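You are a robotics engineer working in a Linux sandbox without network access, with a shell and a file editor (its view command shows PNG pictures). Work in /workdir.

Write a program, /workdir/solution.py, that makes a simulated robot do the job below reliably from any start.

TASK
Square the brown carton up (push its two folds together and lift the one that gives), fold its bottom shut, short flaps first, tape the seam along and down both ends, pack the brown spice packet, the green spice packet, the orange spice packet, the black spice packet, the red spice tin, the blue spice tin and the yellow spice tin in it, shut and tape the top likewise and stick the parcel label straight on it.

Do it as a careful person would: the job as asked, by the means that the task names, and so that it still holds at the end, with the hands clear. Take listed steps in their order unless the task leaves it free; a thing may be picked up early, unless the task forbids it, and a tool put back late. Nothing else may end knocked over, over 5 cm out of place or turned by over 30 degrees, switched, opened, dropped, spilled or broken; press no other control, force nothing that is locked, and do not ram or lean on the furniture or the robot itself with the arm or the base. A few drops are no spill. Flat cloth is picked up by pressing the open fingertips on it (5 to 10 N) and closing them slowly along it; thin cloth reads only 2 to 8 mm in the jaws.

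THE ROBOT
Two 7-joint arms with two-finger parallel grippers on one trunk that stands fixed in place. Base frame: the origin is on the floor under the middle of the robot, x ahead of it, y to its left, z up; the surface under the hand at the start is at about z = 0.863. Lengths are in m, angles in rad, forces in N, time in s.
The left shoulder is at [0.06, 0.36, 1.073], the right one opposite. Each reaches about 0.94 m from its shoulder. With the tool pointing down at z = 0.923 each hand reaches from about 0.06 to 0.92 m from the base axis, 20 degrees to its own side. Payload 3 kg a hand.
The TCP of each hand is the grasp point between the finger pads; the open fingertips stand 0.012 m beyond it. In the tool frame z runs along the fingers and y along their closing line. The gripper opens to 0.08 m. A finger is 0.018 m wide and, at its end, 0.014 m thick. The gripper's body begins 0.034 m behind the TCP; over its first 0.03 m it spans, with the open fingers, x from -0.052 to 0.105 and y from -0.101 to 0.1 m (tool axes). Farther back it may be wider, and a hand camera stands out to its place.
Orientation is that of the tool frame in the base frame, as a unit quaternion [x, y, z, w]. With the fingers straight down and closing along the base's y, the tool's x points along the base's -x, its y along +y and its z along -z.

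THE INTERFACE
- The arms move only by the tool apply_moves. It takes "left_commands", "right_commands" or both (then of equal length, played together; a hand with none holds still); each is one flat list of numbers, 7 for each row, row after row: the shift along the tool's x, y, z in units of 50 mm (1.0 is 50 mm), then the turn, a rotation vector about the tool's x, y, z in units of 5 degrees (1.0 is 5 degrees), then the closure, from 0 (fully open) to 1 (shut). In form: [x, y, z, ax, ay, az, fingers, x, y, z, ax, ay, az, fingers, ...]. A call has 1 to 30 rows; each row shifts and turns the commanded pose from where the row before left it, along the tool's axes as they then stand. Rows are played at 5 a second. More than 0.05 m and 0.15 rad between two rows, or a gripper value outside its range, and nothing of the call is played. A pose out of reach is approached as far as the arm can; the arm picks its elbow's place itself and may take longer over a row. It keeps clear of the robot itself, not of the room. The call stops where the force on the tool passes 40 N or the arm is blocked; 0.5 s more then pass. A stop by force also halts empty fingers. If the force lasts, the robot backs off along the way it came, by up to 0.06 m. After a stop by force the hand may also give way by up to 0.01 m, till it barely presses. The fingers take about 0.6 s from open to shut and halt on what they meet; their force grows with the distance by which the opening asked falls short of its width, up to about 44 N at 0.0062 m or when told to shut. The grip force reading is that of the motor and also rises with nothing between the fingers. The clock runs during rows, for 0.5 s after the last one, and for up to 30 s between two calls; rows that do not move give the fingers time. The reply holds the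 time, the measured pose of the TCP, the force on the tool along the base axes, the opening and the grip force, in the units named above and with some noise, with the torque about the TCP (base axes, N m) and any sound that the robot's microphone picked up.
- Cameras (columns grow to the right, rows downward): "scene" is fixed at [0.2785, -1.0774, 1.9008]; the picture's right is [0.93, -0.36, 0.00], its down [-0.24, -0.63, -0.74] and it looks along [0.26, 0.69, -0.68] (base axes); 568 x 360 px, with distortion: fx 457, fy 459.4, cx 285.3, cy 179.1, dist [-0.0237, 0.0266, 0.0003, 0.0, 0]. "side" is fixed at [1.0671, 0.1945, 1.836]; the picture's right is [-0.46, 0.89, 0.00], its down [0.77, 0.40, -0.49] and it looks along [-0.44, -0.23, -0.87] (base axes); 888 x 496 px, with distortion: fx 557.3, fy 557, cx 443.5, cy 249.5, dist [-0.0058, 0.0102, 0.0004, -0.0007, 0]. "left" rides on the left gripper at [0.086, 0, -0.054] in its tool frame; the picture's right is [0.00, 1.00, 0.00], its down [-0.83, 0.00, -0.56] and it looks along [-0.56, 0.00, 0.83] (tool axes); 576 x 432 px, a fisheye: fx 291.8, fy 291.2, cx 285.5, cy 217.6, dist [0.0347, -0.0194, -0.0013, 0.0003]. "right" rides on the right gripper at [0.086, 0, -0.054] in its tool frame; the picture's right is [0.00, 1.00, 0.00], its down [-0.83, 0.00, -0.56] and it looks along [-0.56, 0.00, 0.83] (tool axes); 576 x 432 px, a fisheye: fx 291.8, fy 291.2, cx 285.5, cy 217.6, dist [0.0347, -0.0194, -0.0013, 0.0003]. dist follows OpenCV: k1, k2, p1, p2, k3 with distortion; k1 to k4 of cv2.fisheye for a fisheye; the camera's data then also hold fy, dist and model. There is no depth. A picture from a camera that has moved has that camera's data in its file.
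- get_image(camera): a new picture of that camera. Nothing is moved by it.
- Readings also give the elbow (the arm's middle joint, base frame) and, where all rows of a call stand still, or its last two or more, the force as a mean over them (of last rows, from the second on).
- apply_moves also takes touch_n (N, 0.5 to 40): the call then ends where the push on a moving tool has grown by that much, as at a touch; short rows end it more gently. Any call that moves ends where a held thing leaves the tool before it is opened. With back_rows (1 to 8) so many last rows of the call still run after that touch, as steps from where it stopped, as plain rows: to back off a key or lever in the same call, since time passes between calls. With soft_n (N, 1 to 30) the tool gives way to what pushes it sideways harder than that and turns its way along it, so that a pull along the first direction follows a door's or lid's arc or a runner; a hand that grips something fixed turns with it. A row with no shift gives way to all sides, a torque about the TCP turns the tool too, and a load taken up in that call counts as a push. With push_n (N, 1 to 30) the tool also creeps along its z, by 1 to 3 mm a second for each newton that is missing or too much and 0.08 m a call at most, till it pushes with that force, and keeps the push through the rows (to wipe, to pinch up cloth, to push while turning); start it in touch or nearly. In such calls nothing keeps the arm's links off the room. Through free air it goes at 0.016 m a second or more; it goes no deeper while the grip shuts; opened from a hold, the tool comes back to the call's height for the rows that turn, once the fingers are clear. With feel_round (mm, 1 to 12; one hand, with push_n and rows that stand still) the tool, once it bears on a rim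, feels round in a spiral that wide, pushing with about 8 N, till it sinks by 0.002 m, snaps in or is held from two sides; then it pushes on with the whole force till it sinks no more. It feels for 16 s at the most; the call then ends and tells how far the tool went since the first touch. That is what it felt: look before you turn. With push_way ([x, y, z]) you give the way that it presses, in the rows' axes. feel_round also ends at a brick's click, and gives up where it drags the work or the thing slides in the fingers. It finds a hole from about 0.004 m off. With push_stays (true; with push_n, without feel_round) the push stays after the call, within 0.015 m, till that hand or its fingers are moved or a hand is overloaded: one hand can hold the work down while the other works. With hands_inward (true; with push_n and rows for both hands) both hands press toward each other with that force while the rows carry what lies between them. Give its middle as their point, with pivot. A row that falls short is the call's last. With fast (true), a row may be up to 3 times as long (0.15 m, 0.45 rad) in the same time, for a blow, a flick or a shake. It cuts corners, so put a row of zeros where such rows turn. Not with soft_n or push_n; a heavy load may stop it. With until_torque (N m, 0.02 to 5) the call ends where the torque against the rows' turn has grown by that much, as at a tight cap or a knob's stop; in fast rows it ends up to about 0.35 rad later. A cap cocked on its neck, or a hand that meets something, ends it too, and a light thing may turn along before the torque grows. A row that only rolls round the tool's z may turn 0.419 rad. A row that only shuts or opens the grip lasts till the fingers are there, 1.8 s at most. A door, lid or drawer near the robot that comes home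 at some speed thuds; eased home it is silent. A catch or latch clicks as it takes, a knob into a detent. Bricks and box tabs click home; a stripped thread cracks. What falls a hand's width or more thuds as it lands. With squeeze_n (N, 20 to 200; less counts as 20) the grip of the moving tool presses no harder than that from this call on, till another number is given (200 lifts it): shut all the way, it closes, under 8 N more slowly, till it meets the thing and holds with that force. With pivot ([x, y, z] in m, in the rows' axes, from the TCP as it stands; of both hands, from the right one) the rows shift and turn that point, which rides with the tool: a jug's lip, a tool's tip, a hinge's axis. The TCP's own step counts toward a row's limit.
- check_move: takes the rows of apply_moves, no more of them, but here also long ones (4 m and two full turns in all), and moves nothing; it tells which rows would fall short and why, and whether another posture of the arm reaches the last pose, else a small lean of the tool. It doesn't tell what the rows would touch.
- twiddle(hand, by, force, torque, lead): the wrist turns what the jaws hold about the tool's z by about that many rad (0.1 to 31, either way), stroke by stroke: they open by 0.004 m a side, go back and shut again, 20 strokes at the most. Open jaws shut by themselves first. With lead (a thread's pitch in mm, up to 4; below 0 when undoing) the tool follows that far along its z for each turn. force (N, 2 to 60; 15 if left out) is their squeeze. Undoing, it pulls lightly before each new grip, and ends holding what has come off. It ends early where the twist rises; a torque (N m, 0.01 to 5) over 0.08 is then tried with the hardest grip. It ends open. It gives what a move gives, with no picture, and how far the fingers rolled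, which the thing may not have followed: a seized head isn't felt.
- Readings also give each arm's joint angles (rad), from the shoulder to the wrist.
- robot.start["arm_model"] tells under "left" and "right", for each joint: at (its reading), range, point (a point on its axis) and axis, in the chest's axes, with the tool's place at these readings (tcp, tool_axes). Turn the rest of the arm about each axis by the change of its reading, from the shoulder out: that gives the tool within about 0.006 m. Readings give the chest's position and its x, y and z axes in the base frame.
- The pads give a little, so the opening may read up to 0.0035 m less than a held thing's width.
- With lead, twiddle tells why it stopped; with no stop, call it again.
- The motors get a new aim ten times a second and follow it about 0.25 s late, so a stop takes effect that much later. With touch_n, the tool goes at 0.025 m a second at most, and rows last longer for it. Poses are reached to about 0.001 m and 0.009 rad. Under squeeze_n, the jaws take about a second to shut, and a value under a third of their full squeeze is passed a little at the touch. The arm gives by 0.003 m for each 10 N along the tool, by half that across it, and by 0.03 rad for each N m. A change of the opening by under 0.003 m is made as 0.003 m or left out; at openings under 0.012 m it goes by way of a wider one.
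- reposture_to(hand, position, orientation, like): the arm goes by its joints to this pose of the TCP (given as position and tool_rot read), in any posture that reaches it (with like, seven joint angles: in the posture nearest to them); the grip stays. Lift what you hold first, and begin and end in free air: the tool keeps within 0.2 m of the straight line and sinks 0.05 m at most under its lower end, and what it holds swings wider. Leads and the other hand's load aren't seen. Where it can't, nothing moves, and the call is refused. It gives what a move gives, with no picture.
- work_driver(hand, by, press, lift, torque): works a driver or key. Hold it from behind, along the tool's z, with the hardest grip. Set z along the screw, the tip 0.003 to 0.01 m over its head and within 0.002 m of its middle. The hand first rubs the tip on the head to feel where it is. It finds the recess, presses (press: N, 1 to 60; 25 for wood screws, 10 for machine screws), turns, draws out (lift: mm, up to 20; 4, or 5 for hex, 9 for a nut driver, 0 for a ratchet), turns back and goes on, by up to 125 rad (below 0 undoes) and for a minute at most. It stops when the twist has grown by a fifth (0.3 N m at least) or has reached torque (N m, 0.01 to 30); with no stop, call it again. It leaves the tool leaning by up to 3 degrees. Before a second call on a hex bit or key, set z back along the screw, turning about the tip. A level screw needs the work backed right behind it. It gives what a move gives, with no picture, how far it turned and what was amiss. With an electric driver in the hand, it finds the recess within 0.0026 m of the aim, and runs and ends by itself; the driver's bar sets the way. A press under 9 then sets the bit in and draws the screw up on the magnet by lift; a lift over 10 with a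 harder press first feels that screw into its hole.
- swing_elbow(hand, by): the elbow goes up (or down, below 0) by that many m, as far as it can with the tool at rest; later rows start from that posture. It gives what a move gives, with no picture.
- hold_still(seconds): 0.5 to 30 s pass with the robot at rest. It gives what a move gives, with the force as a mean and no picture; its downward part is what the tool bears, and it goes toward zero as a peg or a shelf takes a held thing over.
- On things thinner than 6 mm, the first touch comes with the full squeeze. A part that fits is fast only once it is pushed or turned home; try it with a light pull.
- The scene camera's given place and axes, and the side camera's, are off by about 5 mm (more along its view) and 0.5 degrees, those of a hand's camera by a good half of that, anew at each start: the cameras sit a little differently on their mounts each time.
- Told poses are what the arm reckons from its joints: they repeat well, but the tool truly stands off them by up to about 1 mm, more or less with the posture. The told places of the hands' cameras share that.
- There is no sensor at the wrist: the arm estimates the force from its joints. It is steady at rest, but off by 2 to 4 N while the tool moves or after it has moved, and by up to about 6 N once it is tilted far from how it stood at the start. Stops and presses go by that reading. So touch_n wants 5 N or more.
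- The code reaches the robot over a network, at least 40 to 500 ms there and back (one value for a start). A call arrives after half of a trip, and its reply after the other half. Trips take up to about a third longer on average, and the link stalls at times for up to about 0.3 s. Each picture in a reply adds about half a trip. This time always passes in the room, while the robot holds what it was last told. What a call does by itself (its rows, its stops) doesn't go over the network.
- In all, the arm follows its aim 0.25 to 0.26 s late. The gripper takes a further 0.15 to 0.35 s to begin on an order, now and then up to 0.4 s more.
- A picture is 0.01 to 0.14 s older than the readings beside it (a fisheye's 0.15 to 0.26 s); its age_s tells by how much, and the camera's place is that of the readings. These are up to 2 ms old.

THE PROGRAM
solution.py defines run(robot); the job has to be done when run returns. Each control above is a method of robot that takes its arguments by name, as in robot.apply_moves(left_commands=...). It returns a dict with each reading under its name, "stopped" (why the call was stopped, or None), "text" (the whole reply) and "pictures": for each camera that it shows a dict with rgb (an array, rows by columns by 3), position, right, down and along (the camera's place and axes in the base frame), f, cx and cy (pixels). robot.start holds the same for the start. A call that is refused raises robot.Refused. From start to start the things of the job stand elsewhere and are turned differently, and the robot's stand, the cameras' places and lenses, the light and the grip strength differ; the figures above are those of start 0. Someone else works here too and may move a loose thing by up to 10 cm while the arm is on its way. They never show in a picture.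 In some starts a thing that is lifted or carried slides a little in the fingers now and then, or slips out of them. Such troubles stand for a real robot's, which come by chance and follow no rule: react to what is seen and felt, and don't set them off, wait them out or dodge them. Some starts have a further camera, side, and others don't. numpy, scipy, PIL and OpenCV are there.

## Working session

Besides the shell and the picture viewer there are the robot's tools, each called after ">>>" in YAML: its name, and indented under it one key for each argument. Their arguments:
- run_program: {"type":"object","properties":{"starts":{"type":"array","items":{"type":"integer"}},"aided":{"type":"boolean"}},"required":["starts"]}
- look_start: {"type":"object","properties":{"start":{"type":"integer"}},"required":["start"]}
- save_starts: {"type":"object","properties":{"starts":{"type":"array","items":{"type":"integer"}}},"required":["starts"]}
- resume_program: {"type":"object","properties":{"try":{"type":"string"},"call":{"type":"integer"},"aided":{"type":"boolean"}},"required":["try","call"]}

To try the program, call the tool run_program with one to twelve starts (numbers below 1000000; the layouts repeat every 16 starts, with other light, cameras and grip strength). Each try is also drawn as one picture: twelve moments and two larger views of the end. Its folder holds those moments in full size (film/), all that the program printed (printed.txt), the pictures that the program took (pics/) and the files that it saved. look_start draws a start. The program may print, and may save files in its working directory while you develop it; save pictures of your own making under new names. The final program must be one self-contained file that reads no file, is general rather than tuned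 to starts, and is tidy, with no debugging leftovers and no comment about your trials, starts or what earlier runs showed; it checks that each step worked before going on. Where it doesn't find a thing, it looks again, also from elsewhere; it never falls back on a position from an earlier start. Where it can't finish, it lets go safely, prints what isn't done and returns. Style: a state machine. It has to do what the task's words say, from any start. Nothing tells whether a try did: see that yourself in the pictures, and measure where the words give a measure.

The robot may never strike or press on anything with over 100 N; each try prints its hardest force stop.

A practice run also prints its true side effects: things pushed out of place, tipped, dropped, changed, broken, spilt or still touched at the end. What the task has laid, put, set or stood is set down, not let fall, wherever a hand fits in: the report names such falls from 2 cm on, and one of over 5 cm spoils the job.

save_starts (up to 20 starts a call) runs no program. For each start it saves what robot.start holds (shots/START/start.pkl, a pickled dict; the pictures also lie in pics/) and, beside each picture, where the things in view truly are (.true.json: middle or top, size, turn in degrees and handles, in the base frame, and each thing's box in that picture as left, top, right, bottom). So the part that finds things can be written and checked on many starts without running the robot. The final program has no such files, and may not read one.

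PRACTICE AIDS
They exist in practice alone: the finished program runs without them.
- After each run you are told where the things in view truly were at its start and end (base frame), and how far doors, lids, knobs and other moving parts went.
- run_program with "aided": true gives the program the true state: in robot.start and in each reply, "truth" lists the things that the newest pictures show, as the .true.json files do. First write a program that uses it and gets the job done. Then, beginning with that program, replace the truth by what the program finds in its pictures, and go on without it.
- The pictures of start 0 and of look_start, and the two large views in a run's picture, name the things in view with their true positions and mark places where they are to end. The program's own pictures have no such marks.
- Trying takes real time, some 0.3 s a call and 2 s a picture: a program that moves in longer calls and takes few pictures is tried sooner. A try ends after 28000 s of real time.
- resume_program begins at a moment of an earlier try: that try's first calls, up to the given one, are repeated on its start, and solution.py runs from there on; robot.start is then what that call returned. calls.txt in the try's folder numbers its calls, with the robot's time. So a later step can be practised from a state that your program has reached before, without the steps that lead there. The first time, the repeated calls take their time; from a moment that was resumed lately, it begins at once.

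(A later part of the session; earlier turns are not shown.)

```bash
cd /workdir && cp final_v1.py solution.py; grep -v " img " runs/106_start73/log.txt | grep -i "swing\|row\|!!" | cut -c1-200; python3 - <<'EOF'
import json,numpy as np
for l in list(open('/workdir/runs/106_start73/readings.txt'))[1:17]:
    r=json.loads(l); print(r['n'],np.round(r['left_position'],2),np.round(r['left_joint angles'],1),np.round(r['left_elbow'],2))
EOF
```

```text
#299 swing_elbow t726 L(0.3734,0.2568,0.9761) F(0.6,-2.5,0.7) o0.0662   left hand out of reach, approached as far as the arm can: row 1
297 [ 0.54 -0.03  1.16] [ 1.   0.2 -0.4  1.6  0.1  1.4  1.6] [0.16 0.26 1.37]
298 [0.37 0.26 0.98] [ 1.  -0.7 -0.8  2.8 -0.6  0.9 -0.3] [0.02 0.53 1.35]
299 [0.37 0.26 0.98] [ 0.7 -0.6 -0.4  2.9 -0.3  0.9 -0.5] [-0.    0.46  1.38]
301 [0.37 0.26 0.93] [ 0.7 -0.5 -0.5  2.9 -0.3  0.7 -0.6] [0.03 0.44 1.39]
302 [0.37 0.26 0.89] [ 0.7 -0.3 -0.5  2.9 -0.3  0.5 -0.6] [0.06 0.41 1.4 ]
304 [0.37 0.26 0.89] [ 0.7 -0.3 -0.5  2.9 -0.3  0.5 -0.6] [0.06 0.41 1.4 ]
305 [0.37 0.26 0.97] [ 0.7 -0.6 -0.4  2.9 -0.3  0.8 -0.6] [-0.    0.46  1.38]
307 [0.66 0.12 1.11] [ 0.8  0.3 -0.5  1.6  0.1  1.3 -1.9] [0.2  0.27 1.35]
308 [ 0.51 -0.08  1.11] [ 1.1  0.2 -0.4  1.7  0.1  1.2 -1.5] [0.15 0.24 1.36]
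309 [ 0.51 -0.08  1.11] [ 1.1  0.2 -0.4  1.7  0.1  1.2 -1.5] [0.15 0.24 1.36]
310 [ 0.51 -0.08  1.03] [ 1.1  0.3 -0.3  1.8  0.1  1.1 -1.5] [0.16 0.23 1.35]
311 [ 0.51 -0.08  0.91] [ 1.1  0.5 -0.3  1.9  0.2  0.8 -1.6] [0.18 0.19 1.32]
312 [ 0.53 -0.09  0.9 ] [ 1.1  0.5 -0.3  1.9  0.2  0.7 -1.6] [0.19 0.18 1.32]
313 [ 0.52 -0.09  0.93] [ 1.1  0.4 -0.4  1.9  0.2  0.8 -1.6] [0.18 0.19 1.33]
314 [ 0.49 -0.06  0.93] [ 1.1  0.5 -0.3  1.8  0.2  1.2 -1.6] [0.19 0.19 1.32]
315 [ 0.49 -0.06  0.91] [ 1.1  0.5 -0.3  1.8  0.2  1.1 -1.6] [0.19 0.18 1.31]
```

```bash
cd /workdir && cat dev/[a-y]_*.py > solution.py && cp solution.py final_v2.py && diff final_v1.py final_v2.py; python3 -c "import ast;ast.parse(open('solution.py').read())"
```

```text
182c182
<         """An elbow that has sagged would be in the other arm's way, and it makes the wrist's housing dip."""
---
>         """An elbow that has sagged gets in the other arm's way, winds the shoulder up and makes the wrist's housing dip."""
1110a1111
>         arms.raise_elbow("left")
```

>>> run_program:
  starts: [80,81,82,83,84,85,86,87,88,89,90,91]

```text
start 80: the program ran to its end; ended at 1039 s after 469 calls; force stops 0; side effects: none; picture: runs/107_start80/film.png
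truly, at the start (base frame, m): brown carton middle [0.641, -0.033, 0.865], turned -95.0 degrees; spice packet middle [0.612, 0.194, 0.882], turned -136.0 degrees; brown carton inside top [0.596, -0.029, 0.951], turned -95.0 degrees; spice packet middle [0.784, 0.318, 0.882], turned 28.0 degrees; spice packet middle [0.709, 0.173, 0.882], turned -159.0 degrees; spice packet middle [0.617, 0.358, 0.882], turned 15.0 degrees; spice tin middle [0.496, 0.38, 0.882], turned 55.0 degrees; spice tin middle [0.414, 0.138, 0.882], turned 64.0 degrees; spice tin middle [0.442, 0.253, 0.882], turned -59.0 degrees; parcel label middle [0.662, -0.548, 0.938], turned -79.0 degrees; brown carton front bottom flap middle [0.547, -0.025, 0.865], turned to 0.0 degrees (shut 90.0, open 0.0); brown carton left bottom flap middle [0.554, 0.01, 0.872], turned to 0.0 degrees (shut 90.0, open 0.0); brown carton back bottom flap middle [0.532, -0.194, 0.875], turned to 0.0 degrees (shut 90.0, open 0.0); brown carton left wall middle [0.644, 0.002, 0.872], turned to 2.0 degrees (shut 90.0, open 0.0); brown carton back wall middle [0.626, -0.202, 0.875], turned to 178.0 degrees (shut 90.0, open 0.0); brown carton front top flap middle [0.734, -0.041, 0.865], turned to 0.0 degrees (shut 90.0, open 0.0)
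truly, at the end (base frame, m): brown carton middle [0.527, -0.069, 0.915], turned 175.0 degrees; spice packet middle [0.629, 0.053, 0.889], turned -85.0 degrees; brown carton inside top [0.533, 0.017, 0.871], turned 175.0 degrees; spice packet middle [0.441, 0.066, 0.889], turned 82.0 degrees; spice packet middle [0.486, 0.062, 0.889], turned -97.0 degrees; spice packet middle [0.552, 0.055, 0.887], turned 86.0 degrees; spice tin middle [0.624, -0.017, 0.89], turned 6.0 degrees; spice tin middle [0.443, -0.005, 0.89], turned 52.0 degrees; spice tin middle [0.533, -0.01, 0.886], turned -94.0 degrees; parcel label middle [0.528, -0.02, 0.968], turned -94.0 degrees; red tape gun middle [0.734, -0.396, 0.892], turned 5.0 degrees; label feeder middle [0.687, -0.543, 0.9], turned -79.0 degrees; brown carton back top flap middle [0.537, 0.061, 0.966], turned to 90.2 degrees (shut 90.0, open 0.0); brown carton right top flap middle [0.455, 0.024, 0.962], turned to 90.0 degrees (shut 90.0, open 0.0); brown carton left top flap middle [0.612, 0.011, 0.962], turned to 90.0 degrees (shut 90.0, open 0.0); brown carton back wall middle [0.54, 0.104, 0.915], turned to 90.2 degrees (shut 90.0, open 0.0)
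truly, parts that move: brown carton front bottom flap turns from 90 (shut) to 0 (open) degrees: 0 at the start, 0 to 90.3 on the way, 90 at the end; brown carton left bottom flap turns from 90 (shut) to 0 (open) degrees: 0 at the start, -0.7 to 117.7 on the way, 89.7 at the end; brown carton back bottom flap turns from 90 (shut) to 0 (open) degrees: 0 at the start, -1 to 90.3 on the way, 90 at the end; brown carton left wall turns from 90 (shut) to 0 (open) degrees: 2 at the start, 2 to 131.8 on the way, 89.8 at the end; brown carton back wall turns from 90 (shut) to 0 (open) degrees: 178 at the start, 48.2 to 178 on the way, 90.2 at the end; brown carton front top flap turns from 90 (shut) to 0 (open) degrees: 0 at the start, 0 to 90.3 on the way, 90.2 at the end; brown carton right top flap turns from 90 (shut) to 0 (open) degrees: -0 at the start, -0.3 to 116.2 on the way, 90 at the end; brown carton back top flap turns from 90 (shut) to 0 (open) degrees: 0 at the start, 0 to 90.3 on the way, 90.2 at the end

start 81: the program ran to its end; ended at 1232 s after 558 calls; force stops 0; side effects: none; picture: runs/107_start81/film.png
truly, at the start (base frame, m): brown carton middle [0.629, -0.116, 0.865], turned -58.0 degrees; spice packet middle [0.874, 0.287, 0.882], turned -166.0 degrees; brown carton inside top [0.591, -0.14, 0.951], turned -58.0 degrees; spice packet middle [0.425, 0.051, 0.882], turned 24.0 degrees; spice packet middle [0.657, 0.184, 0.882], turned -171.0 degrees; spice packet middle [0.781, 0.154, 0.882], turned -98.0 degrees; spice tin middle [0.608, 0.086, 0.882], turned -100.0 degrees; spice tin middle [0.618, 0.306, 0.882], turned 50.0 degrees; spice tin middle [0.467, 0.267, 0.882], turned -22.0 degrees; parcel label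 middle [0.767, -0.65, 0.938], turned -81.0 degrees; brown carton front bottom flap middle [0.549, -0.166, 0.865], turned to 0.0 degrees (shut 90.0, open 0.0); brown carton left bottom flap middle [0.534, -0.134, 0.872], turned to 0.0 degrees (shut 90.0, open 0.0); brown carton back bottom flap middle [0.639, -0.31, 0.875], turned to 0.0 degrees (shut 90.0, open 0.0); brown carton left wall middle [0.61, -0.087, 0.872], turned to 2.0 degrees (shut 90.0, open 0.0); brown carton back wall middle [0.719, -0.261, 0.875], turned to 178.0 degrees (shut 90.0, open 0.0); brown carton right bottom flap middle [0.661, -0.338, 0.868], turned to -0.0 degrees (shut 90.0, open 0.0)
truly, at the end (base frame, m): brown carton middle [0.532, -0.069, 0.915], turned 176.0 degrees; spice packet middle [0.63, 0.055, 0.889], turned -78.0 degrees; brown carton inside top [0.538, 0.017, 0.871], turned 176.0 degrees; spice packet middle [0.451, 0.07, 0.889], turned -107.0 degrees; spice packet middle [0.496, 0.065, 0.889], turned 72.0 degrees; spice packet middle [0.556, 0.057, 0.887], turned 87.0 degrees; spice tin middle [0.628, -0.018, 0.89], turned -128.0 degrees; spice tin middle [0.449, -0.006, 0.89], turned 7.0 degrees; spice tin middle [0.54, -0.012, 0.886], turned -57.0 degrees; parcel label middle [0.534, -0.023, 0.968], turned -94.0 degrees; red tape gun middle [0.56, -0.502, 0.892], turned 3.0 degrees; brown carton back top flap middle [0.541, 0.061, 0.966], turned to 90.2 degrees (shut 90.0, open 0.0); brown carton right top flap middle [0.46, 0.024, 0.962], turned to 90.0 degrees (shut 90.0, open 0.0); brown carton left top flap middle [0.616, 0.011, 0.962], turned to 90.0 degrees (shut 90.0, open 0.0); brown carton back wall middle [0.544, 0.104, 0.915], turned to 90.3 degrees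 (shut 90.0, open 0.0); brown carton front top flap middle [0.535, -0.026, 0.966], turned to 90.2 degrees (shut 90.0, open 0.0)
truly, parts that move: brown carton front bottom flap turns from 90 (shut) to 0 (open) degrees: 0 at the start, 0 to 90.3 on the way, 90 at the end; brown carton left bottom flap turns from 90 (shut) to 0 (open) degrees: 0 at the start, -0.8 to 118.2 on the way, 89.7 at the end; brown carton back bottom flap turns from 90 (shut) to 0 (open) degrees: 0 at the start, -0.6 to 90.3 on the way, 90 at the end; brown carton left wall turns from 90 (shut) to 0 (open) degrees: 2 at the start, 2 to 132.8 on the way, 89.7 at the end; brown carton back wall turns from 90 (shut) to 0 (open) degrees: 178 at the start, 47.2 to 178 on the way, 90.3 at the end; brown carton right bottom flap turns from 90 (shut) to 0 (open) degrees: -0 at the start, -0.7 to 118.3 on the way, 89.7 at the end; brown carton back top flap turns from 90 (shut) to 0 (open) degrees: 0 at the start, 0 to 90.3 on the way, 90.2 at the end; brown carton left top flap turns from 90 (shut) to 0 (open) degrees: 0 at the start, -1.5 to 119.2 on the way, 90 at the end
clear: the held thing has slipped out
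tape: the held thing has slipped out
pack: the held thing has slipped out

start 82: the program ran to its end; ended at 973 s after 438 calls; force stops 0; side effects: none; picture: runs/107_start82/film.png
truly, at the start (base frame, m): brown carton middle [0.689, -0.019, 0.865], turned -90.0 degrees; spice packet middle [0.726, 0.163, 0.882], turned -81.0 degrees; brown carton inside top [0.644, -0.019, 0.951], turned -90.0 degrees; spice packet middle [0.905, 0.152, 0.882], turned -33.0 degrees; spice packet middle [0.818, 0.232, 0.882], turned -5.0 degrees; spice packet middle [0.631, 0.358, 0.882], turned -154.0 degrees; spice tin middle [0.589, 0.224, 0.882], turned 125.0 degrees; spice tin middle [0.443, 0.212, 0.882], turned -155.0 degrees; spice tin middle [0.667, 0.278, 0.882], turned -15.0 degrees; parcel label middle [0.746, -0.591, 0.938], turned -89.0 degrees; brown carton back bottom flap middle [0.596, -0.19, 0.875], turned to 0.0 degrees (shut 90.0, open 0.0); brown carton right bottom flap middle [0.601, -0.225, 0.868], turned to -0.0 degrees (shut 90.0, open 0.0); brown carton back wall middle [0.69, -0.189, 0.875], turned to 178.0 degrees (shut 90.0, open 0.0); brown carton front bottom flap middle [0.595, -0.02, 0.865], turned to 0.0 degrees (shut 90.0, open 0.0); brown carton right wall middle [0.69, -0.224, 0.868], turned to 2.0 degrees (shut 90.0, open 0.0); brown carton left bottom flap middle [0.598, 0.015, 0.872], turned to 0.0 degrees (shut 90.0, open 0.0)
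truly, at the end (base frame, m): brown carton middle [0.528, -0.069, 0.915], turned 176.0 degrees; spice packet middle [0.625, 0.056, 0.889], turned 106.0 degrees; brown carton inside top [0.535, 0.018, 0.871], turned 176.0 degrees; spice packet middle [0.445, 0.068, 0.889], turned 77.0 degrees; spice packet middle [0.49, 0.061, 0.889], turned 79.0 degrees; spice packet middle [0.553, 0.057, 0.887], turned -94.0 degrees; spice tin middle [0.624, -0.014, 0.89], turned 97.0 degrees; spice tin middle [0.445, -0.005, 0.89], turned -173.0 degrees; spice tin middle [0.536, -0.009, 0.886], turned -59.0 degrees; parcel label middle [0.527, -0.021, 0.968], turned -94.0 degrees; red tape gun middle [0.653, -0.41, 0.892], turned 9.0 degrees; brown carton back top flap middle [0.538, 0.061, 0.966], turned to 90.2 degrees (shut 90.0, open 0.0); label feeder middle [0.772, -0.591, 0.9], turned -89.0 degrees; brown carton right top flap middle [0.456, 0.024, 0.962], turned to 90.0 degrees (shut 90.0, open 0.0); brown carton left top flap middle [0.613, 0.012, 0.962], turned to 90.0 degrees (shut 90.0, open 0.0); brown carton back wall middle [0.541, 0.104, 0.915], turned to 90.2 degrees (shut 90.0, open 0.0)
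truly, parts that move: brown carton back bottom flap turns from 90 (shut) to 0 (open) degrees: 0 at the start, -0.5 to 90.3 on the way, 90 at the end; brown carton right bottom flap turns from 90 (shut) to 0 (open) degrees: -0 at the start, -1.6 to 118.4 on the way, 89.7 at the end; brown carton back wall turns from 90 (shut) to 0 (open) degrees: 178 at the start, 90 to 178 on the way, 90.2 at the end; brown carton front bottom flap turns from 90 (shut) to 0 (open) degrees: 0 at the start, 0 to 90.3 on the way, 90 at the end; brown carton right wall turns from 90 (shut) to 0 (open) degrees: 2 at the start, 2 to 131.9 on the way, 89.8 at the end; brown carton left bottom flap turns from 90 (shut) to 0 (open) degrees: 0 at the start, -0.5 to 118.4 on the way, 89.7 at the end; brown carton left wall turns from 90 (shut) to 0 (open) degrees: 2 at the start, 2 to 131.9 on the way, 89.8 at the end; brown carton left top flap turns from 90 (shut) to 0 (open) degrees: 0 at the start, -1.5 to 120.3 on the way, 90 at the end

start 83: the program ran to its end; ended at 1236 s after 475 calls; force stops 0; side effects: none; picture: runs/107_start83/film.png
truly, at the start (base frame, m): brown carton middle [0.559, -0.065, 0.865], turned -160.0 degrees; spice packet middle [0.725, 0.085, 0.882], turned -144.0 degrees; brown carton inside top [0.544, -0.023, 0.951], turned -160.0 degrees; spice packet middle [0.529, 0.157, 0.882], turned -87.0 degrees; spice packet middle [0.482, 0.28, 0.882], turned 118.0 degrees; spice packet middle [0.761, 0.348, 0.882], turned 143.0 degrees; spice tin middle [0.496, 0.448, 0.882], turned -153.0 degrees; spice tin middle [0.625, 0.27, 0.882], turned -81.0 degrees; spice tin middle [0.645, 0.346, 0.882], turned 117.0 degrees; parcel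 label middle [0.698, -0.513, 0.938], turned -82.0 degrees; brown carton left wall middle [0.592, -0.053, 0.872], turned to 2.0 degrees (shut 90.0, open 0.0); brown carton back wall middle [0.4, -0.123, 0.875], turned to 178.0 degrees (shut 90.0, open 0.0); brown carton front top flap middle [0.592, -0.153, 0.865], turned to 0.0 degrees (shut 90.0, open 0.0); brown carton left top flap middle [0.623, -0.137, 0.872], turned to 0.0 degrees (shut 90.0, open 0.0); brown carton back top flap middle [0.432, -0.211, 0.875], turned to 0.0 degrees (shut 90.0, open 0.0); brown carton front bottom flap middle [0.527, 0.023, 0.865], turned to 0.0 degrees (shut 90.0, open 0.0)
truly, at the end (base frame, m): brown carton middle [0.529, -0.069, 0.915], turned 175.0 degrees; spice packet middle [0.631, 0.051, 0.889], turned 97.0 degrees; brown carton inside top [0.537, 0.017, 0.871], turned 175.0 degrees; spice packet middle [0.448, 0.071, 0.889], turned 75.0 degrees; spice packet middle [0.492, 0.061, 0.889], turned -104.0 degrees; spice packet middle [0.554, 0.054, 0.887], turned -95.0 degrees; spice tin middle [0.625, -0.019, 0.89], turned 141.0 degrees; spice tin middle [0.445, -0.006, 0.89], turned -129.0 degrees; spice tin middle [0.534, -0.012, 0.886], turned 71.0 degrees; parcel label middle [0.531, -0.022, 0.968], turned -95.0 degrees; red tape gun middle [0.609, -0.335, 0.892], turned 11.0 degrees; label feeder middle [0.724, -0.51, 0.9], turned -82.0 degrees; brown carton back top flap middle [0.54, 0.061, 0.966], turned to 90.2 degrees (shut 90.0, open 0.0); brown carton right top flap middle [0.458, 0.024, 0.962], turned to 90.0 degrees (shut 90.0, open 0.0); brown carton left top flap middle [0.615, 0.011, 0.962], turned to 90.0 degrees (shut 90.0, open 0.0); brown carton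 back wall middle [0.543, 0.104, 0.915], turned to 90.2 degrees (shut 90.0, open 0.0)
truly, parts that move: brown carton left wall turns from 90 (shut) to 0 (open) degrees: 2 at the start, 2 to 131.5 on the way, 89.8 at the end; brown carton back wall turns from 90 (shut) to 0 (open) degrees: 178 at the start, 90.2 to 178 on the way, 90.2 at the end; brown carton front top flap turns from 90 (shut) to 0 (open) degrees: 0 at the start, 0 to 90.3 on the way, 90.2 at the end; brown carton left top flap turns from 90 (shut) to 0 (open) degrees: 0 at the start, -1.5 to 117.9 on the way, 90 at the end; brown carton back top flap turns from 90 (shut) to 0 (open) degrees: 0 at the start, 0 to 90.3 on the way, 90.2 at the end; brown carton front bottom flap turns from 90 (shut) to 0 (open) degrees: 0 at the start, 0 to 90.3 on the way, 90 at the end; brown carton right top flap turns from 90 (shut) to 0 (open) degrees: -0 at the start, -0.3 to 120.3 on the way, 90 at the end; brown carton right wall turns from 90 (shut) to 0 (open) degrees: 2 at the start, 2 to 131.5 on the way, 89.8 at the end

start 84: the program ran to its end; ended at 1197 s after 513 calls; force stops 0; side effects: none; picture: runs/107_start84/film.png
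truly, at the start (base frame, m): brown carton middle [0.627, -0.018, 0.865], turned -91.0 degrees; spice packet middle [0.581, 0.194, 0.882], turned -63.0 degrees; brown carton inside top [0.582, -0.017, 0.951], turned -91.0 degrees; spice packet middle [0.528, 0.305, 0.882], turned 166.0 degrees; spice packet middle [0.74, 0.237, 0.882], turned -49.0 degrees; spice packet middle [0.834, 0.336, 0.882], turned 168.0 degrees; spice tin middle [0.498, 0.204, 0.882], turned 84.0 degrees; spice tin middle [0.397, 0.052, 0.882], turned -33.0 degrees; spice tin middle [0.434, 0.32, 0.882], turned -63.0 degrees; parcel label middle [0.683, -0.546, 0.938], turned -93.0 degrees; brown carton back bottom flap middle [0.53, -0.186, 0.875], turned to 0.0 degrees (shut 90.0, open 0.0); brown carton back wall middle [0.624, -0.187, 0.875], turned to 178.0 degrees (shut 90.0, open 0.0); brown carton right bottom flap middle [0.533, -0.221, 0.868], turned to -0.0 degrees (shut 90.0, open 0.0); brown carton back top flap middle [0.718, -0.189, 0.875], turned to 0.0 degrees (shut 90.0, open 0.0); brown carton right top flap middle [0.713, -0.224, 0.868], turned to -0.0 degrees (shut 90.0, open 0.0); red tape gun middle [0.53, -0.39, 0.892], turned 13.0 degrees
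truly, at the end (base frame, m): brown carton middle [0.531, -0.07, 0.915], turned 175.0 degrees; spice packet middle [0.629, 0.054, 0.889], turned 103.0 degrees; brown carton inside top [0.539, 0.016, 0.871], turned 175.0 degrees; spice packet middle [0.45, 0.071, 0.889], turned -106.0 degrees; spice packet middle [0.493, 0.061, 0.889], turned 74.0 degrees; spice packet middle [0.554, 0.055, 0.887], turned 86.0 degrees; spice tin middle [0.626, -0.021, 0.89], turned 52.0 degrees; spice tin middle [0.445, -0.006, 0.89], turned -39.0 degrees; spice tin middle [0.536, -0.012, 0.886], turned -100.0 degrees; parcel label middle [0.531, -0.024, 0.968], turned -94.0 degrees; red tape gun middle [0.533, -0.387, 0.892], turned 13.0 degrees; label feeder middle [0.709, -0.547, 0.9], turned -93.0 degrees; brown carton back top flap middle [0.54, 0.06, 0.966], turned to 90.2 degrees (shut 90.0, open 0.0); brown carton right top flap middle [0.459, 0.024, 0.962], turned to 90.0 degrees (shut 90.0, open 0.0); brown carton left top flap middle [0.616, 0.01, 0.962], turned to 90.0 degrees (shut 90.0, open 0.0); brown carton back wall middle [0.544, 0.103, 0.915], turned to 90.7 degrees (shut 90.0, open 0.0)
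truly, parts that move: brown carton back bottom flap turns from 90 (shut) to 0 (open) degrees: 0 at the start, -0.3 to 90.3 on the way, 90 at the end; brown carton back wall turns from 90 (shut) to 0 (open) degrees: 178 at the start, 90.5 to 178 on the way, 90.7 at the end; brown carton right bottom flap turns from 90 (shut) to 0 (open) degrees: -0 at the start, -1.8 to 115.9 on the way, 89.7 at the end; brown carton back top flap turns from 90 (shut) to 0 (open) degrees: 0 at the start, 0 to 90.3 on the way, 90.2 at the end; brown carton right top flap turns from 90 (shut) to 0 (open) degrees: -0 at the start, -0.5 to 118.8 on the way, 90 at the end; brown carton left bottom flap turns from 90 (shut) to 0 (open) degrees: 0 at the start, -1.2 to 117.7 on the way, 89.7 at the end; brown carton left top flap turns from 90 (shut) to 0 (open) degrees: 0 at the start, -1.5 to 119.7 on the way, 90 at the end; brown carton left wall turns from 90 (shut) to 0 (open) degrees: 2 at the start, 2 to 131.9 on the way, 89.3 at the end
clear: the held thing has slipped out
clear: the held thing has slipped out
clear: the held thing has slipped out
pack: the held thing has slipped out

start 85: the program ran to its end; ended at 997 s after 441 calls; force stops 0; side effects: none; picture: runs/107_start85/film.png
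truly, at the start (base frame, m): spice packet middle [0.539, 0.234, 0.882], turned -160.0 degrees; brown carton inside top [0.536, 0.034, 0.951], turned 174.0 degrees; spice packet middle [0.582, 0.367, 0.882], turned -21.0 degrees; spice packet middle [0.8, 0.203, 0.882], turned -88.0 degrees; spice packet middle [0.773, 0.385, 0.882], turned 91.0 degrees; spice tin middle [0.456, 0.321, 0.882], turned -41.0 degrees; spice tin middle [0.442, 0.208, 0.882], turned -125.0 degrees; spice tin middle [0.651, 0.256, 0.882], turned 77.0 degrees; parcel label middle [0.687, -0.543, 0.938], turned -96.0 degrees; brown carton left top flap middle [0.558, -0.103, 0.872], turned to 0.0 degrees (shut 90.0, open 0.0); brown carton front top flap middle [0.522, -0.104, 0.865], turned to 0.0 degrees (shut 90.0, open 0.0); brown carton left wall middle [0.567, -0.014, 0.872], turned to 2.0 degrees (shut 90.0, open 0.0); brown carton left bottom flap middle [0.576, 0.076, 0.872], turned to 0.0 degrees (shut 90.0, open 0.0); brown carton front bottom flap middle [0.541, 0.083, 0.865], turned to 0.0 degrees (shut 90.0, open 0.0); brown carton back bottom flap middle [0.372, 0.1, 0.875], turned to 0.0 degrees (shut 90.0, open 0.0); carton leaflet middle [0.9, -0.082, 0.996], turned -98.0 degrees
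truly, at the end (base frame, m): brown carton middle [0.534, -0.068, 0.915], turned 176.0 degrees; spice packet middle [0.632, 0.055, 0.889], turned -80.0 degrees; spice packet middle [0.448, 0.069, 0.889], turned 80.0 degrees; spice packet middle [0.558, 0.055, 0.887], turned -94.0 degrees; spice tin middle [0.629, -0.016, 0.89], turned -83.0 degrees; spice tin middle [0.449, -0.004, 0.89], turned -150.0 degrees; spice tin middle [0.54, -0.011, 0.886], turned 36.0 degrees; parcel label middle [0.535, -0.021, 0.968], turned -94.0 degrees; red tape gun middle [0.577, -0.418, 0.892], turned 1.0 degrees; label feeder middle [0.713, -0.546, 0.9], turned -96.0 degrees; brown carton back top flap middle [0.541, 0.062, 0.966], turned to 90.2 degrees (shut 90.0, open 0.0); brown carton right top flap middle [0.461, 0.024, 0.962], turned to 90.0 degrees (shut 90.0, open 0.0); brown carton left top flap middle [0.618, 0.012, 0.962], turned to 90.0 degrees (shut 90.0, open 0.0); brown carton back wall middle [0.545, 0.105, 0.915], turned to 90.7 degrees (shut 90.0, open 0.0); brown carton front top flap middle [0.537, -0.025, 0.966], turned to 90.2 degrees (shut 90.0, open 0.0)
truly, parts that move: brown carton left top flap turns from 90 (shut) to 0 (open) degrees: 0 at the start, -1.5 to 115.7 on the way, 90 at the end; brown carton front top flap turns from 90 (shut) to 0 (open) degrees: 0 at the start, 0 to 90.3 on the way, 90.2 at the end; brown carton left wall turns from 90 (shut) to 0 (open) degrees: 2 at the start, 2 to 131.1 on the way, 89.3 at the end; brown carton left bottom flap turns from 90 (shut) to 0 (open) degrees: 0 at the start, -1.8 to 118.7 on the way, 89.7 at the end; brown carton front bottom flap turns from 90 (shut) to 0 (open) degrees: 0 at the start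, 0 to 90.3 on the way, 90 at the end; brown carton back bottom flap turns from 90 (shut) to 0 (open) degrees: 0 at the start, -0.6 to 90.3 on the way, 90 at the end; brown carton right bottom flap turns from 90 (shut) to 0 (open) degrees: -0 at the start, -1.3 to 118 on the way, 89.8 at the end; brown carton back top flap turns from 90 (shut) to 0 (open) degrees: 0 at the start, 0 to 90.3 on the way, 90.2 at the end

start 86: the program ran to its end; ended at 1083 s after 476 calls; force stops 0; side effects: none; picture: runs/107_start86/film.png
truly, at the start (base frame, m): brown carton middle [0.635, -0.093, 0.865], turned -168.0 degrees; spice packet middle [0.708, 0.224, 0.882], turned -28.0 degrees; brown carton inside top [0.626, -0.049, 0.951], turned -168.0 degrees; spice packet middle [0.566, 0.283, 0.882], turned 103.0 degrees; spice packet middle [0.859, 0.293, 0.882], turned -109.0 degrees; spice packet middle [0.709, 0.305, 0.882], turned -5.0 degrees; spice tin middle [0.523, 0.145, 0.882], turned 130.0 degrees; spice tin middle [0.701, 0.403, 0.882], turned -22.0 degrees; spice tin middle [0.463, 0.252, 0.882], turned -148.0 degrees; parcel label middle [0.7, -0.567, 0.938], turned -86.0 degrees; brown carton left top flap middle [0.688, -0.174, 0.872], turned to 0.0 degrees (shut 90.0, open 0.0); brown carton front top flap middle [0.655, -0.185, 0.865], turned to 0.0 degrees (shut 90.0, open 0.0); brown carton left wall middle [0.67, -0.086, 0.872], turned to 2.0 degrees (shut 90.0, open 0.0); brown carton back top flap middle [0.488, -0.22, 0.875], turned to 0.0 degrees (shut 90.0, open 0.0); red tape gun middle [0.585, -0.377, 0.892], turned 15.0 degrees; brown carton back wall middle [0.469, -0.128, 0.875], turned to 178.0 degrees (shut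 90.0, open 0.0)
truly, at the end (base frame, m): brown carton middle [0.534, -0.071, 0.915], turned 174.0 degrees; spice packet middle [0.632, 0.048, 0.889], turned 104.0 degrees; brown carton inside top [0.543, 0.016, 0.871], turned 174.0 degrees; spice packet middle [0.452, 0.065, 0.889], turned -103.0 degrees; spice packet middle [0.496, 0.059, 0.889], turned 79.0 degrees; spice packet middle [0.559, 0.053, 0.887], turned 83.0 degrees; spice tin middle [0.451, 0.0, 0.89], turned -85.0 degrees; spice tin middle [0.541, -0.011, 0.886], turned 177.0 degrees; parcel label middle [0.536, -0.025, 0.968], turned -96.0 degrees; red tape gun middle [0.588, -0.378, 0.892], turned 14.0 degrees; label feeder middle [0.726, -0.565, 0.9], turned -86.0 degrees; brown carton back top flap middle [0.544, 0.06, 0.966], turned to 90.2 degrees (shut 90.0, open 0.0); brown carton right top flap middle [0.463, 0.024, 0.962], turned to 90.0 degrees (shut 90.0, open 0.0); brown carton back wall middle [0.548, 0.103, 0.915], turned to 91.0 degrees (shut 90.0, open 0.0); brown carton left top flap middle [0.619, 0.008, 0.962], turned to 90.0 degrees (shut 90.0, open 0.0); brown carton front top flap middle [0.538, -0.028, 0.966], turned to 90.2 degrees (shut 90.0, open 0.0)
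truly, parts that move: brown carton left top flap turns from 90 (shut) to 0 (open) degrees: 0 at the start, -1.5 to 113.8 on the way, 90 at the end; brown carton front top flap turns from 90 (shut) to 0 (open) degrees: 0 at the start, 0 to 90.3 on the way, 90.2 at the end; brown carton left wall turns from 90 (shut) to 0 (open) degrees: 2 at the start, 2 to 132.1 on the way, 89 at the end; brown carton back top flap turns from 90 (shut) to 0 (open) degrees: 0 at the start, 0 to 90.3 on the way, 90.2 at the end; brown carton back wall turns from 90 (shut) to 0 (open) degrees: 178 at the start, 90.2 to 178 on the way, 91 at the end; brown carton left bottom flap turns from 90 (shut) to 0 (open) degrees: 0 at the start, -0.7 to 120.5 on the way, 89.7 at the end; brown carton front bottom flap turns from 90 (shut) to 0 (open) degrees: 0 at the start, 0 to 90.3 on the way, 90 at the end; utensil drawer slides from 0 (shut) to 224 (open) mm: 0 at the start, 0 to 0 on the way, 0 at the end

start 87: the program ran to its end; ended at 1286 s after 641 calls; force stops 0; side effects: none; picture: runs/107_start87/film.png
truly, at the start (base frame, m): brown carton middle [0.656, 0.046, 0.865], turned -88.0 degrees; spice packet middle [0.707, 0.298, 0.882], turned -91.0 degrees; brown carton inside top [0.611, 0.045, 0.951], turned -88.0 degrees; spice packet middle [0.894, 0.273, 0.882], turned 27.0 degrees; spice packet middle [0.767, 0.422, 0.882], turned 178.0 degrees; spice packet middle [0.664, 0.414, 0.882], turned -151.0 degrees; spice tin middle [0.626, 0.216, 0.882], turned 27.0 degrees; spice tin middle [0.478, 0.198, 0.882], turned 113.0 degrees; spice tin middle [0.567, 0.301, 0.882], turned 73.0 degrees; parcel label middle [0.785, -0.483, 0.938], turned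 -97.0 degrees; brown carton back bottom flap middle [0.568, -0.127, 0.875], turned to 0.0 degrees (shut 90.0, open 0.0); brown carton back wall middle [0.662, -0.123, 0.875], turned to 178.0 degrees (shut 90.0, open 0.0); brown carton front bottom flap middle [0.562, 0.043, 0.865], turned to 0.0 degrees (shut 90.0, open 0.0); brown carton left bottom flap middle [0.564, 0.078, 0.872], turned to 0.0 degrees (shut 90.0, open 0.0); brown carton back top flap middle [0.755, -0.12, 0.875], turned to 0.0 degrees (shut 90.0, open 0.0); brown carton left wall middle [0.654, 0.082, 0.872], turned to 2.0 degrees (shut 90.0, open 0.0)
truly, at the end (base frame, m): brown carton middle [0.466, -0.122, 0.915], turned 142.0 degrees; spice packet middle [0.615, -0.071, 0.889], turned 68.0 degrees; brown carton inside top [0.519, -0.054, 0.871], turned 142.0 degrees; spice packet middle [0.466, 0.039, 0.889], turned -130.0 degrees; spice packet middle [0.502, 0.011, 0.889], turned -130.0 degrees; spice packet middle [0.553, -0.03, 0.887], turned -128.0 degrees; spice tin middle [0.575, -0.128, 0.89], turned -116.0 degrees; spice tin middle [0.484, 0.274, 0.882], turned 93.0 degrees; spice tin middle [0.567, 0.301, 0.882], turned 73.0 degrees; parcel label middle [0.785, -0.483, 0.938], turned -97.0 degrees; brown carton back top flap middle [0.569, 0.017, 1.009], turned to 0.8 degrees (shut 90.0, open 0.0); brown carton left top flap middle [0.615, -0.127, 1.005], turned to -1.4 degrees (shut 90.0, open 0.0); red tape gun middle [0.649, -0.312, 0.892], turned 10.0 degrees; label feeder middle [0.811, -0.486, 0.9], turned -97.0 degrees; brown carton front top flap middle [0.466, -0.122, 1.009], turned to 0.1 degrees (shut 90.0, open 0.0); brown carton back wall middle [0.569, 0.017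, 0.915], turned to 91.2 degrees (shut 90.0, open 0.0)
truly, parts that move: brown carton back bottom flap turns from 90 (shut) to 0 (open) degrees: 0 at the start, -0.8 to 90.3 on the way, 90.1 at the end; brown carton back wall turns from 90 (shut) to 0 (open) degrees: 178 at the start, 90.1 to 178 on the way, 91.2 at the end; brown carton front bottom flap turns from 90 (shut) to 0 (open) degrees: 0 at the start, 0 to 90.3 on the way, 90.1 at the end; brown carton left bottom flap turns from 90 (shut) to 0 (open) degrees: 0 at the start, -1.1 to 118.5 on the way, 89.8 at the end; brown carton back top flap turns from 90 (shut) to 0 (open) degrees: 0 at the start, 0 to 1.6 on the way, 0.8 at the end; brown carton left wall turns from 90 (shut) to 0 (open) degrees: 2 at the start, 2 to 132.1 on the way, 88.8 at the end; brown carton left top flap turns from 90 (shut) to 0 (open) degrees: 0 at the start, -1.5 to 0 on the way, -1.4 at the end; brown carton front top flap turns from 90 (shut) to 0 (open) degrees: 0 at the start, 0 to 0.7 on the way, 0.1 at the end
pack: the held thing has slipped out
pack: the held thing has slipped out
pack: the held thing has slipped out
pack: the held thing has slipped out
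pack: the held thing has slipped out
pack: the held thing has slipped out
pack: can't find: blue
pack: can't find: blue
pack: can't find: blue
pack: can't find: blue
pack: can't find: blue
Not done: pack the blue item; pack the yellow item; fold the top shut; tape the top; stick the label on straight; see that the tape gun is in its place.

start 88: the program ran to its end; ended at 274 s after 147 calls; force stops 0; side effects: spice packet was let fall 4 cm into its place; picture: runs/107_start88/film.png
truly, at the start (base frame, m): brown carton middle [0.622, -0.019, 0.865], turned -53.0 degrees; spice packet middle [0.685, 0.235, 0.882], turned 6.0 degrees; brown carton inside top [0.586, -0.046, 0.951], turned -53.0 degrees; spice packet middle [0.69, 0.411, 0.882], turned -150.0 degrees; spice packet middle [0.789, 0.151, 0.882], turned -61.0 degrees; spice packet middle [0.727, 0.323, 0.882], turned 95.0 degrees; spice tin middle [0.596, 0.255, 0.882], turned -120.0 degrees; spice tin middle [0.511, 0.193, 0.882], turned -50.0 degrees; spice tin middle [0.554, 0.352, 0.882], turned 173.0 degrees; parcel label middle [0.694, -0.57, 0.938], turned -87.0 degrees; brown carton back wall middle [0.724, -0.155, 0.875], turned to 178.0 degrees (shut 90.0, open 0.0); brown carton back bottom flap middle [0.648, -0.211, 0.875], turned to 0.0 degrees (shut 90.0, open 0.0); brown carton back top flap middle [0.799, -0.099, 0.875], turned to 0.0 degrees (shut 90.0, open 0.0); brown carton front bottom flap middle [0.547, -0.075, 0.865], turned to 0.0 degrees (shut 90.0, open 0.0); brown carton left wall middle [0.601, 0.009, 0.872], turned to 2.0 degrees (shut 90.0, open 0.0); brown carton left bottom flap middle [0.529, -0.045, 0.872], turned to 0.0 degrees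 (shut 90.0, open 0.0)
truly, at the end (base frame, m): brown carton middle [0.622, -0.019, 0.865], turned -53.0 degrees; spice packet middle [0.605, 0.256, 0.921], turned 5.0 degrees; brown carton inside top [0.586, -0.046, 0.951], turned -53.0 degrees; spice packet middle [0.69, 0.411, 0.882], turned -150.0 degrees; spice packet middle [0.789, 0.151, 0.882], turned -61.0 degrees; spice packet middle [0.727, 0.323, 0.882], turned 95.0 degrees; spice tin middle [0.594, 0.255, 0.882], turned -120.0 degrees; spice tin middle [0.511, 0.193, 0.882], turned -50.0 degrees; spice tin middle [0.554, 0.352, 0.882], turned 173.0 degrees; parcel label middle [0.694, -0.57, 0.938], turned -87.0 degrees; red tape gun middle [0.667, -0.405, 0.892], turned 6.0 degrees; label feeder middle [0.72, -0.568, 0.9], turned -87.0 degrees; brown carton left top flap middle [0.673, 0.063, 0.872], turned to 0.0 degrees (shut 90.0, open 0.0); brown carton back bottom flap middle [0.648, -0.211, 0.875], turned to 0.0 degrees (shut 90.0, open 0.0); brown carton front top flap middle [0.697, 0.037, 0.865], turned to 0.0 degrees (shut 90.0, open 0.0)
truly, parts that move: brown carton back wall turns from 90 (shut) to 0 (open) degrees: 178 at the start, 178 to 178 on the way, 178 at the end; brown carton back bottom flap turns from 90 (shut) to 0 (open) degrees: 0 at the start, 0 to 0 on the way, 0 at the end; brown carton back top flap turns from 90 (shut) to 0 (open) degrees: 0 at the start, 0 to 0 on the way, 0 at the end; brown carton front bottom flap turns from 90 (shut) to 0 (open) degrees: 0 at the start, 0 to 0 on the way, 0 at the end; brown carton left wall turns from 90 (shut) to 0 (open) degrees: 2 at the start, 2 to 2 on the way, 2 at the end; brown carton left bottom flap turns from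 90 (shut) to 0 (open) degrees: 0 at the start, 0 to 0 on the way, 0 at the end; brown carton left top flap turns from 90 (shut) to 0 (open) degrees: 0 at the start, 0 to 0 on the way, 0 at the end; brown carton front top flap turns from 90 (shut) to 0 (open) degrees: 0 at the start, 0 to 0 on the way, 0 at the end
clear: the held thing has slipped out
clear: can't find: red
clear: can't find: red
clear: can't find: red
clear: can't find: red
clear: can't find: red
clear: can't find: red
clear: can't find: red
Not done: square the carton up; fold the bottom shut; tape the bottom; pack the brown item; pack the green item; pack the orange item; pack the black item; pack the red item; pack the blue item; pack the yellow item; fold the top shut; tape the top; stick the label on straight; see that the tape gun is in its place.

start 89: the program ran to its end; ended at 1156 s after 477 calls; force stops 0; side effects: none; picture: runs/107_start89/film.png
truly, at the start (base frame, m): brown carton middle [0.523, 0.017, 0.865], turned -170.0 degrees; spice packet middle [0.733, 0.089, 0.882], turned 162.0 degrees; brown carton inside top [0.516, 0.061, 0.951], turned -170.0 degrees; spice packet middle [0.501, 0.277, 0.882], turned 72.0 degrees; spice packet middle [0.704, 0.201, 0.882], turned 146.0 degrees; spice packet middle [0.704, 0.364, 0.882], turned 146.0 degrees; spice tin middle [0.374, 0.256, 0.882], turned 169.0 degrees; spice tin middle [0.604, 0.312, 0.882], turned -57.0 degrees; spice tin middle [0.426, 0.387, 0.882], turned -28.0 degrees; parcel label middle [0.679, -0.554, 0.938], turned -94.0 degrees; brown carton left top flap middle [0.573, -0.066, 0.872], turned to 0.0 degrees (shut 90.0, open 0.0); brown carton front top flap middle [0.539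, -0.075, 0.865], turned to 0.0 degrees (shut 90.0, open 0.0); brown carton left wall middle [0.558, 0.023, 0.872], turned to 2.0 degrees (shut 90.0, open 0.0); brown carton left bottom flap middle [0.543, 0.112, 0.872], turned to 0.0 degrees (shut 90.0, open 0.0); brown carton back top flap middle [0.372, -0.104, 0.875], turned to 0.0 degrees (shut 90.0, open 0.0); brown carton front bottom flap middle [0.507, 0.109, 0.865], turned to 0.0 degrees (shut 90.0, open 0.0)
truly, at the end (base frame, m): brown carton middle [0.533, -0.068, 0.915], turned 176.0 degrees; spice packet middle [0.629, 0.057, 0.889], turned -76.0 degrees; brown carton inside top [0.539, 0.019, 0.871], turned 176.0 degrees; spice packet middle [0.449, 0.072, 0.889], turned -103.0 degrees; spice packet middle [0.495, 0.064, 0.889], turned 77.0 degrees; spice packet middle [0.556, 0.059, 0.887], turned -94.0 degrees; spice tin middle [0.627, -0.014, 0.89], turned 142.0 degrees; spice tin middle [0.445, -0.002, 0.89], turned -106.0 degrees; spice tin middle [0.536, -0.01, 0.886], turned -86.0 degrees; parcel label middle [0.529, -0.022, 0.968], turned -94.0 degrees; label feeder middle [0.705, -0.556, 0.9], turned -94.0 degrees; red tape gun middle [0.532, -0.28, 0.892], turned 16.0 degrees; brown carton back top flap middle [0.541, 0.062, 0.966], turned to 90.2 degrees (shut 90.0, open 0.0); brown carton right top flap middle [0.46, 0.025, 0.962], turned to 90.0 degrees (shut 90.0, open 0.0); brown carton left top flap middle [0.617, 0.013, 0.962], turned to 90.0 degrees (shut 90.0, open 0.0); brown carton back wall middle [0.544, 0.105, 0.915], turned to 90.5 degrees (shut 90.0, open 0.0)
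truly, parts that move: brown carton left top flap turns from 90 (shut) to 0 (open) degrees: 0 at the start, -1.5 to 119.8 on the way, 90 at the end; brown carton front top flap turns from 90 (shut) to 0 (open) degrees: 0 at the start, 0 to 90.3 on the way, 90.2 at the end; brown carton left wall turns from 90 (shut) to 0 (open) degrees: 2 at the start, 2 to 131.6 on the way, 89.5 at the end; brown carton left bottom flap turns from 90 (shut) to 0 (open) degrees: 0 at the start, -1 to 120.4 on the way, 89.7 at the end; brown carton back top flap turns from 90 (shut) to 0 (open) degrees: 0 at the start, 0 to 90.3 on the way, 90.2 at the end; brown carton front bottom flap turns from 90 (shut) to 0 (open) degrees: 0 at the start, -0.1 to 90.3 on the way, 90 at the end; brown carton back bottom flap turns from 90 (shut) to 0 (open) degrees: 0 at the start, -0.4 to 90.3 on the way, 90 at the end; brown carton right top flap turns from 90 (shut) to 0 (open) degrees: -0 at the start, -0.1 to 119.8 on the way, 90 at the end

start 90: the program ran to its end; ended at 1065 s after 450 calls; force stops 0; side effects: none; picture: runs/107_start90/film.png
truly, at the start (base frame, m): brown carton middle [0.589, -0.013, 0.865], turned -83.0 degrees; spice packet middle [0.392, 0.288, 0.882], turned 67.0 degrees; brown carton inside top [0.544, -0.019, 0.951], turned -83.0 degrees; spice packet middle [0.592, 0.161, 0.882], turned -166.0 degrees; spice packet middle [0.726, 0.348, 0.882], turned 74.0 degrees; spice packet middle [0.814, 0.129, 0.882], turned 39.0 degrees; spice tin middle [0.616, 0.285, 0.882], turned -92.0 degrees; spice tin middle [0.676, 0.196, 0.882], turned 101.0 degrees; spice tin middle [0.525, 0.281, 0.882], turned -117.0 degrees; parcel label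 middle [0.758, -0.556, 0.938], turned -87.0 degrees; brown carton back top flap middle [0.704, -0.169, 0.875], turned to 0.0 degrees (shut 90.0, open 0.0); brown carton back wall middle [0.611, -0.182, 0.875], turned to 178.0 degrees (shut 90.0, open 0.0); brown carton right top flap middle [0.704, -0.205, 0.868], turned to -0.0 degrees (shut 90.0, open 0.0); brown carton back bottom flap middle [0.518, -0.194, 0.875], turned to 0.0 degrees (shut 90.0, open 0.0); brown carton right bottom flap middle [0.526, -0.228, 0.868], turned to -0.0 degrees (shut 90.0, open 0.0); brown carton front top flap middle [0.682, -0.001, 0.865], turned to 0.0 degrees (shut 90.0, open 0.0)
truly, at the end (base frame, m): brown carton middle [0.534, -0.067, 0.915], turned 176.0 degrees; spice packet middle [0.632, 0.056, 0.889], turned -80.0 degrees; brown carton inside top [0.539, 0.019, 0.871], turned 176.0 degrees; spice packet middle [0.449, 0.07, 0.889], turned 79.0 degrees; spice packet middle [0.494, 0.066, 0.889], turned -101.0 degrees; spice packet middle [0.557, 0.057, 0.887], turned 87.0 degrees; spice tin middle [0.629, -0.016, 0.89], turned -127.0 degrees; spice tin middle [0.449, -0.004, 0.89], turned 53.0 degrees; spice tin middle [0.539, -0.009, 0.886], turned -159.0 degrees; parcel label middle [0.534, -0.02, 0.968], turned -94.0 degrees; red tape gun middle [0.584, -0.382, 0.892], turned 5.0 degrees; label feeder middle [0.784, -0.555, 0.9], turned -87.0 degrees; brown carton back top flap middle [0.542, 0.063, 0.966], turned to 90.2 degrees (shut 90.0, open 0.0); brown carton right top flap middle [0.461, 0.025, 0.962], turned to 90.0 degrees (shut 90.0, open 0.0); brown carton left top flap middle [0.618, 0.014, 0.962], turned to 90.0 degrees (shut 90.0, open 0.0); brown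 carton back wall middle [0.545, 0.106, 0.915], turned to 90.2 degrees (shut 90.0, open 0.0)
truly, parts that move: brown carton back top flap turns from 90 (shut) to 0 (open) degrees: 0 at the start, 0 to 90.3 on the way, 90.2 at the end; brown carton back wall turns from 90 (shut) to 0 (open) degrees: 178 at the start, 90.1 to 178 on the way, 90.2 at the end; brown carton right top flap turns from 90 (shut) to 0 (open) degrees: -0 at the start, -0.4 to 116.7 on the way, 90 at the end; brown carton back bottom flap turns from 90 (shut) to 0 (open) degrees: 0 at the start, -0.8 to 90.3 on the way, 90 at the end; brown carton right bottom flap turns from 90 (shut) to 0 (open) degrees: -0 at the start, -1.9 to 119 on the way, 89.7 at the end; brown carton front top flap turns from 90 (shut) to 0 (open) degrees: 0 at the start, 0 to 90.3 on the way, 90.2 at the end; brown carton left bottom flap turns from 90 (shut) to 0 (open) degrees: 0 at the start, -0.8 to 117.9 on the way, 89.7 at the end; brown carton left top flap turns from 90 (shut) to 0 (open) degrees: 0 at the start, -1.5 to 118.5 on the way, 90 at the end

start 91: the program ran to its end; ended at 1059 s after 455 calls; force stops 0; side effects: none; picture: runs/107_start91/film.png
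truly, at the start (base frame, m): spice packet middle [0.882, 0.293, 0.882], turned -171.0 degrees; brown carton inside top [0.554, 0.046, 0.951], turned -109.0 degrees; spice packet middle [0.487, 0.441, 0.882], turned -3.0 degrees; spice packet middle [0.762, 0.311, 0.882], turned -59.0 degrees; spice packet middle [0.601, 0.336, 0.882], turned 151.0 degrees; spice tin middle [0.557, 0.252, 0.882], turned -176.0 degrees; spice tin middle [0.495, 0.345, 0.882], turned 33.0 degrees; spice tin middle [0.672, 0.216, 0.882], turned -134.0 degrees; parcel label middle [0.68, -0.49, 0.938], turned -106.0 degrees; brown carton back wall middle [0.541, -0.129, 0.875], turned to 178.0 degrees (shut 90.0, open 0.0); brown carton back top flap middle [0.63, -0.159, 0.875], turned to 0.0 degrees (shut 90.0, open 0.0); brown carton front top flap middle [0.685, 0.001, 0.865], turned to 0.0 degrees (shut 90.0, open 0.0); brown carton left wall middle [0.607, 0.065, 0.872], turned to 2.0 degrees (shut 90.0, open 0.0); brown carton right wall middle [0.529, -0.163, 0.868], turned to 2.0 degrees (shut 90.0, open 0.0); brown carton left top flap middle [0.692, 0.036, 0.872], turned to 0.0 degrees (shut 90.0, open 0.0); brown carton right top flap middle [0.615, -0.191, 0.868], turned to -0.0 degrees (shut 90.0, open 0.0)
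truly, at the end (base frame, m): brown carton middle [0.531, -0.068, 0.915], turned 176.0 degrees; spice packet middle [0.625, 0.057, 0.889], turned -71.0 degrees; brown carton inside top [0.537, 0.019, 0.871], turned 176.0 degrees; spice packet middle [0.449, 0.07, 0.889], turned 73.0 degrees; spice packet middle [0.493, 0.063, 0.889], turned 73.0 degrees; spice packet middle [0.554, 0.056, 0.887], turned -93.0 degrees; spice tin middle [0.626, -0.019, 0.89], turned 142.0 degrees; spice tin middle [0.447, -0.006, 0.89], turned -15.0 degrees; spice tin middle [0.537, -0.01, 0.886], turned 168.0 degrees; parcel label middle [0.532, -0.02, 0.968], turned -94.0 degrees; red tape gun middle [0.586, -0.36, 0.892], turned 5.0 degrees; label feeder middle [0.705, -0.497, 0.9], turned -106.0 degrees; brown carton back top flap middle [0.539, 0.062, 0.966], turned to 90.2 degrees (shut 90.0, open 0.0); brown carton right top flap middle [0.458, 0.024, 0.962], turned to 90.0 degrees (shut 90.0, open 0.0); brown carton left top flap middle [0.615, 0.014, 0.962], turned to 90.0 degrees (shut 90.0, open 0.0); brown carton back wall middle [0.542, 0.106, 0.915], turned to 90.3 degrees (shut 90.0, open 0.0)
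truly, parts that move: brown carton back wall turns from 90 (shut) to 0 (open) degrees: 178 at the start, 90.2 to 178 on the way, 90.3 at the end; brown carton back top flap turns from 90 (shut) to 0 (open) degrees: 0 at the start, 0 to 90.3 on the way, 90.2 at the end; brown carton front top flap turns from 90 (shut) to 0 (open) degrees: 0 at the start, 0 to 90.3 on the way, 90.2 at the end; brown carton left wall turns from 90 (shut) to 0 (open) degrees: 2 at the start, 2 to 131 on the way, 89.7 at the end; brown carton right wall turns from 90 (shut) to 0 (open) degrees: 2 at the start, 2 to 131 on the way, 89.7 at the end; brown carton left top flap turns from 90 (shut) to 0 (open) degrees: 0 at the start, -1.5 to 118.6 on the way, 90 at the end; brown carton right top flap turns from 90 (shut) to 0 (open) degrees: -0 at the start, -0 to 115.4 on the way, 90 at the end; brown carton left bottom flap turns from 90 (shut) to 0 (open) degrees: 0 at the start, -0.9 to 117.7 on the way, 89.7 at the end
```

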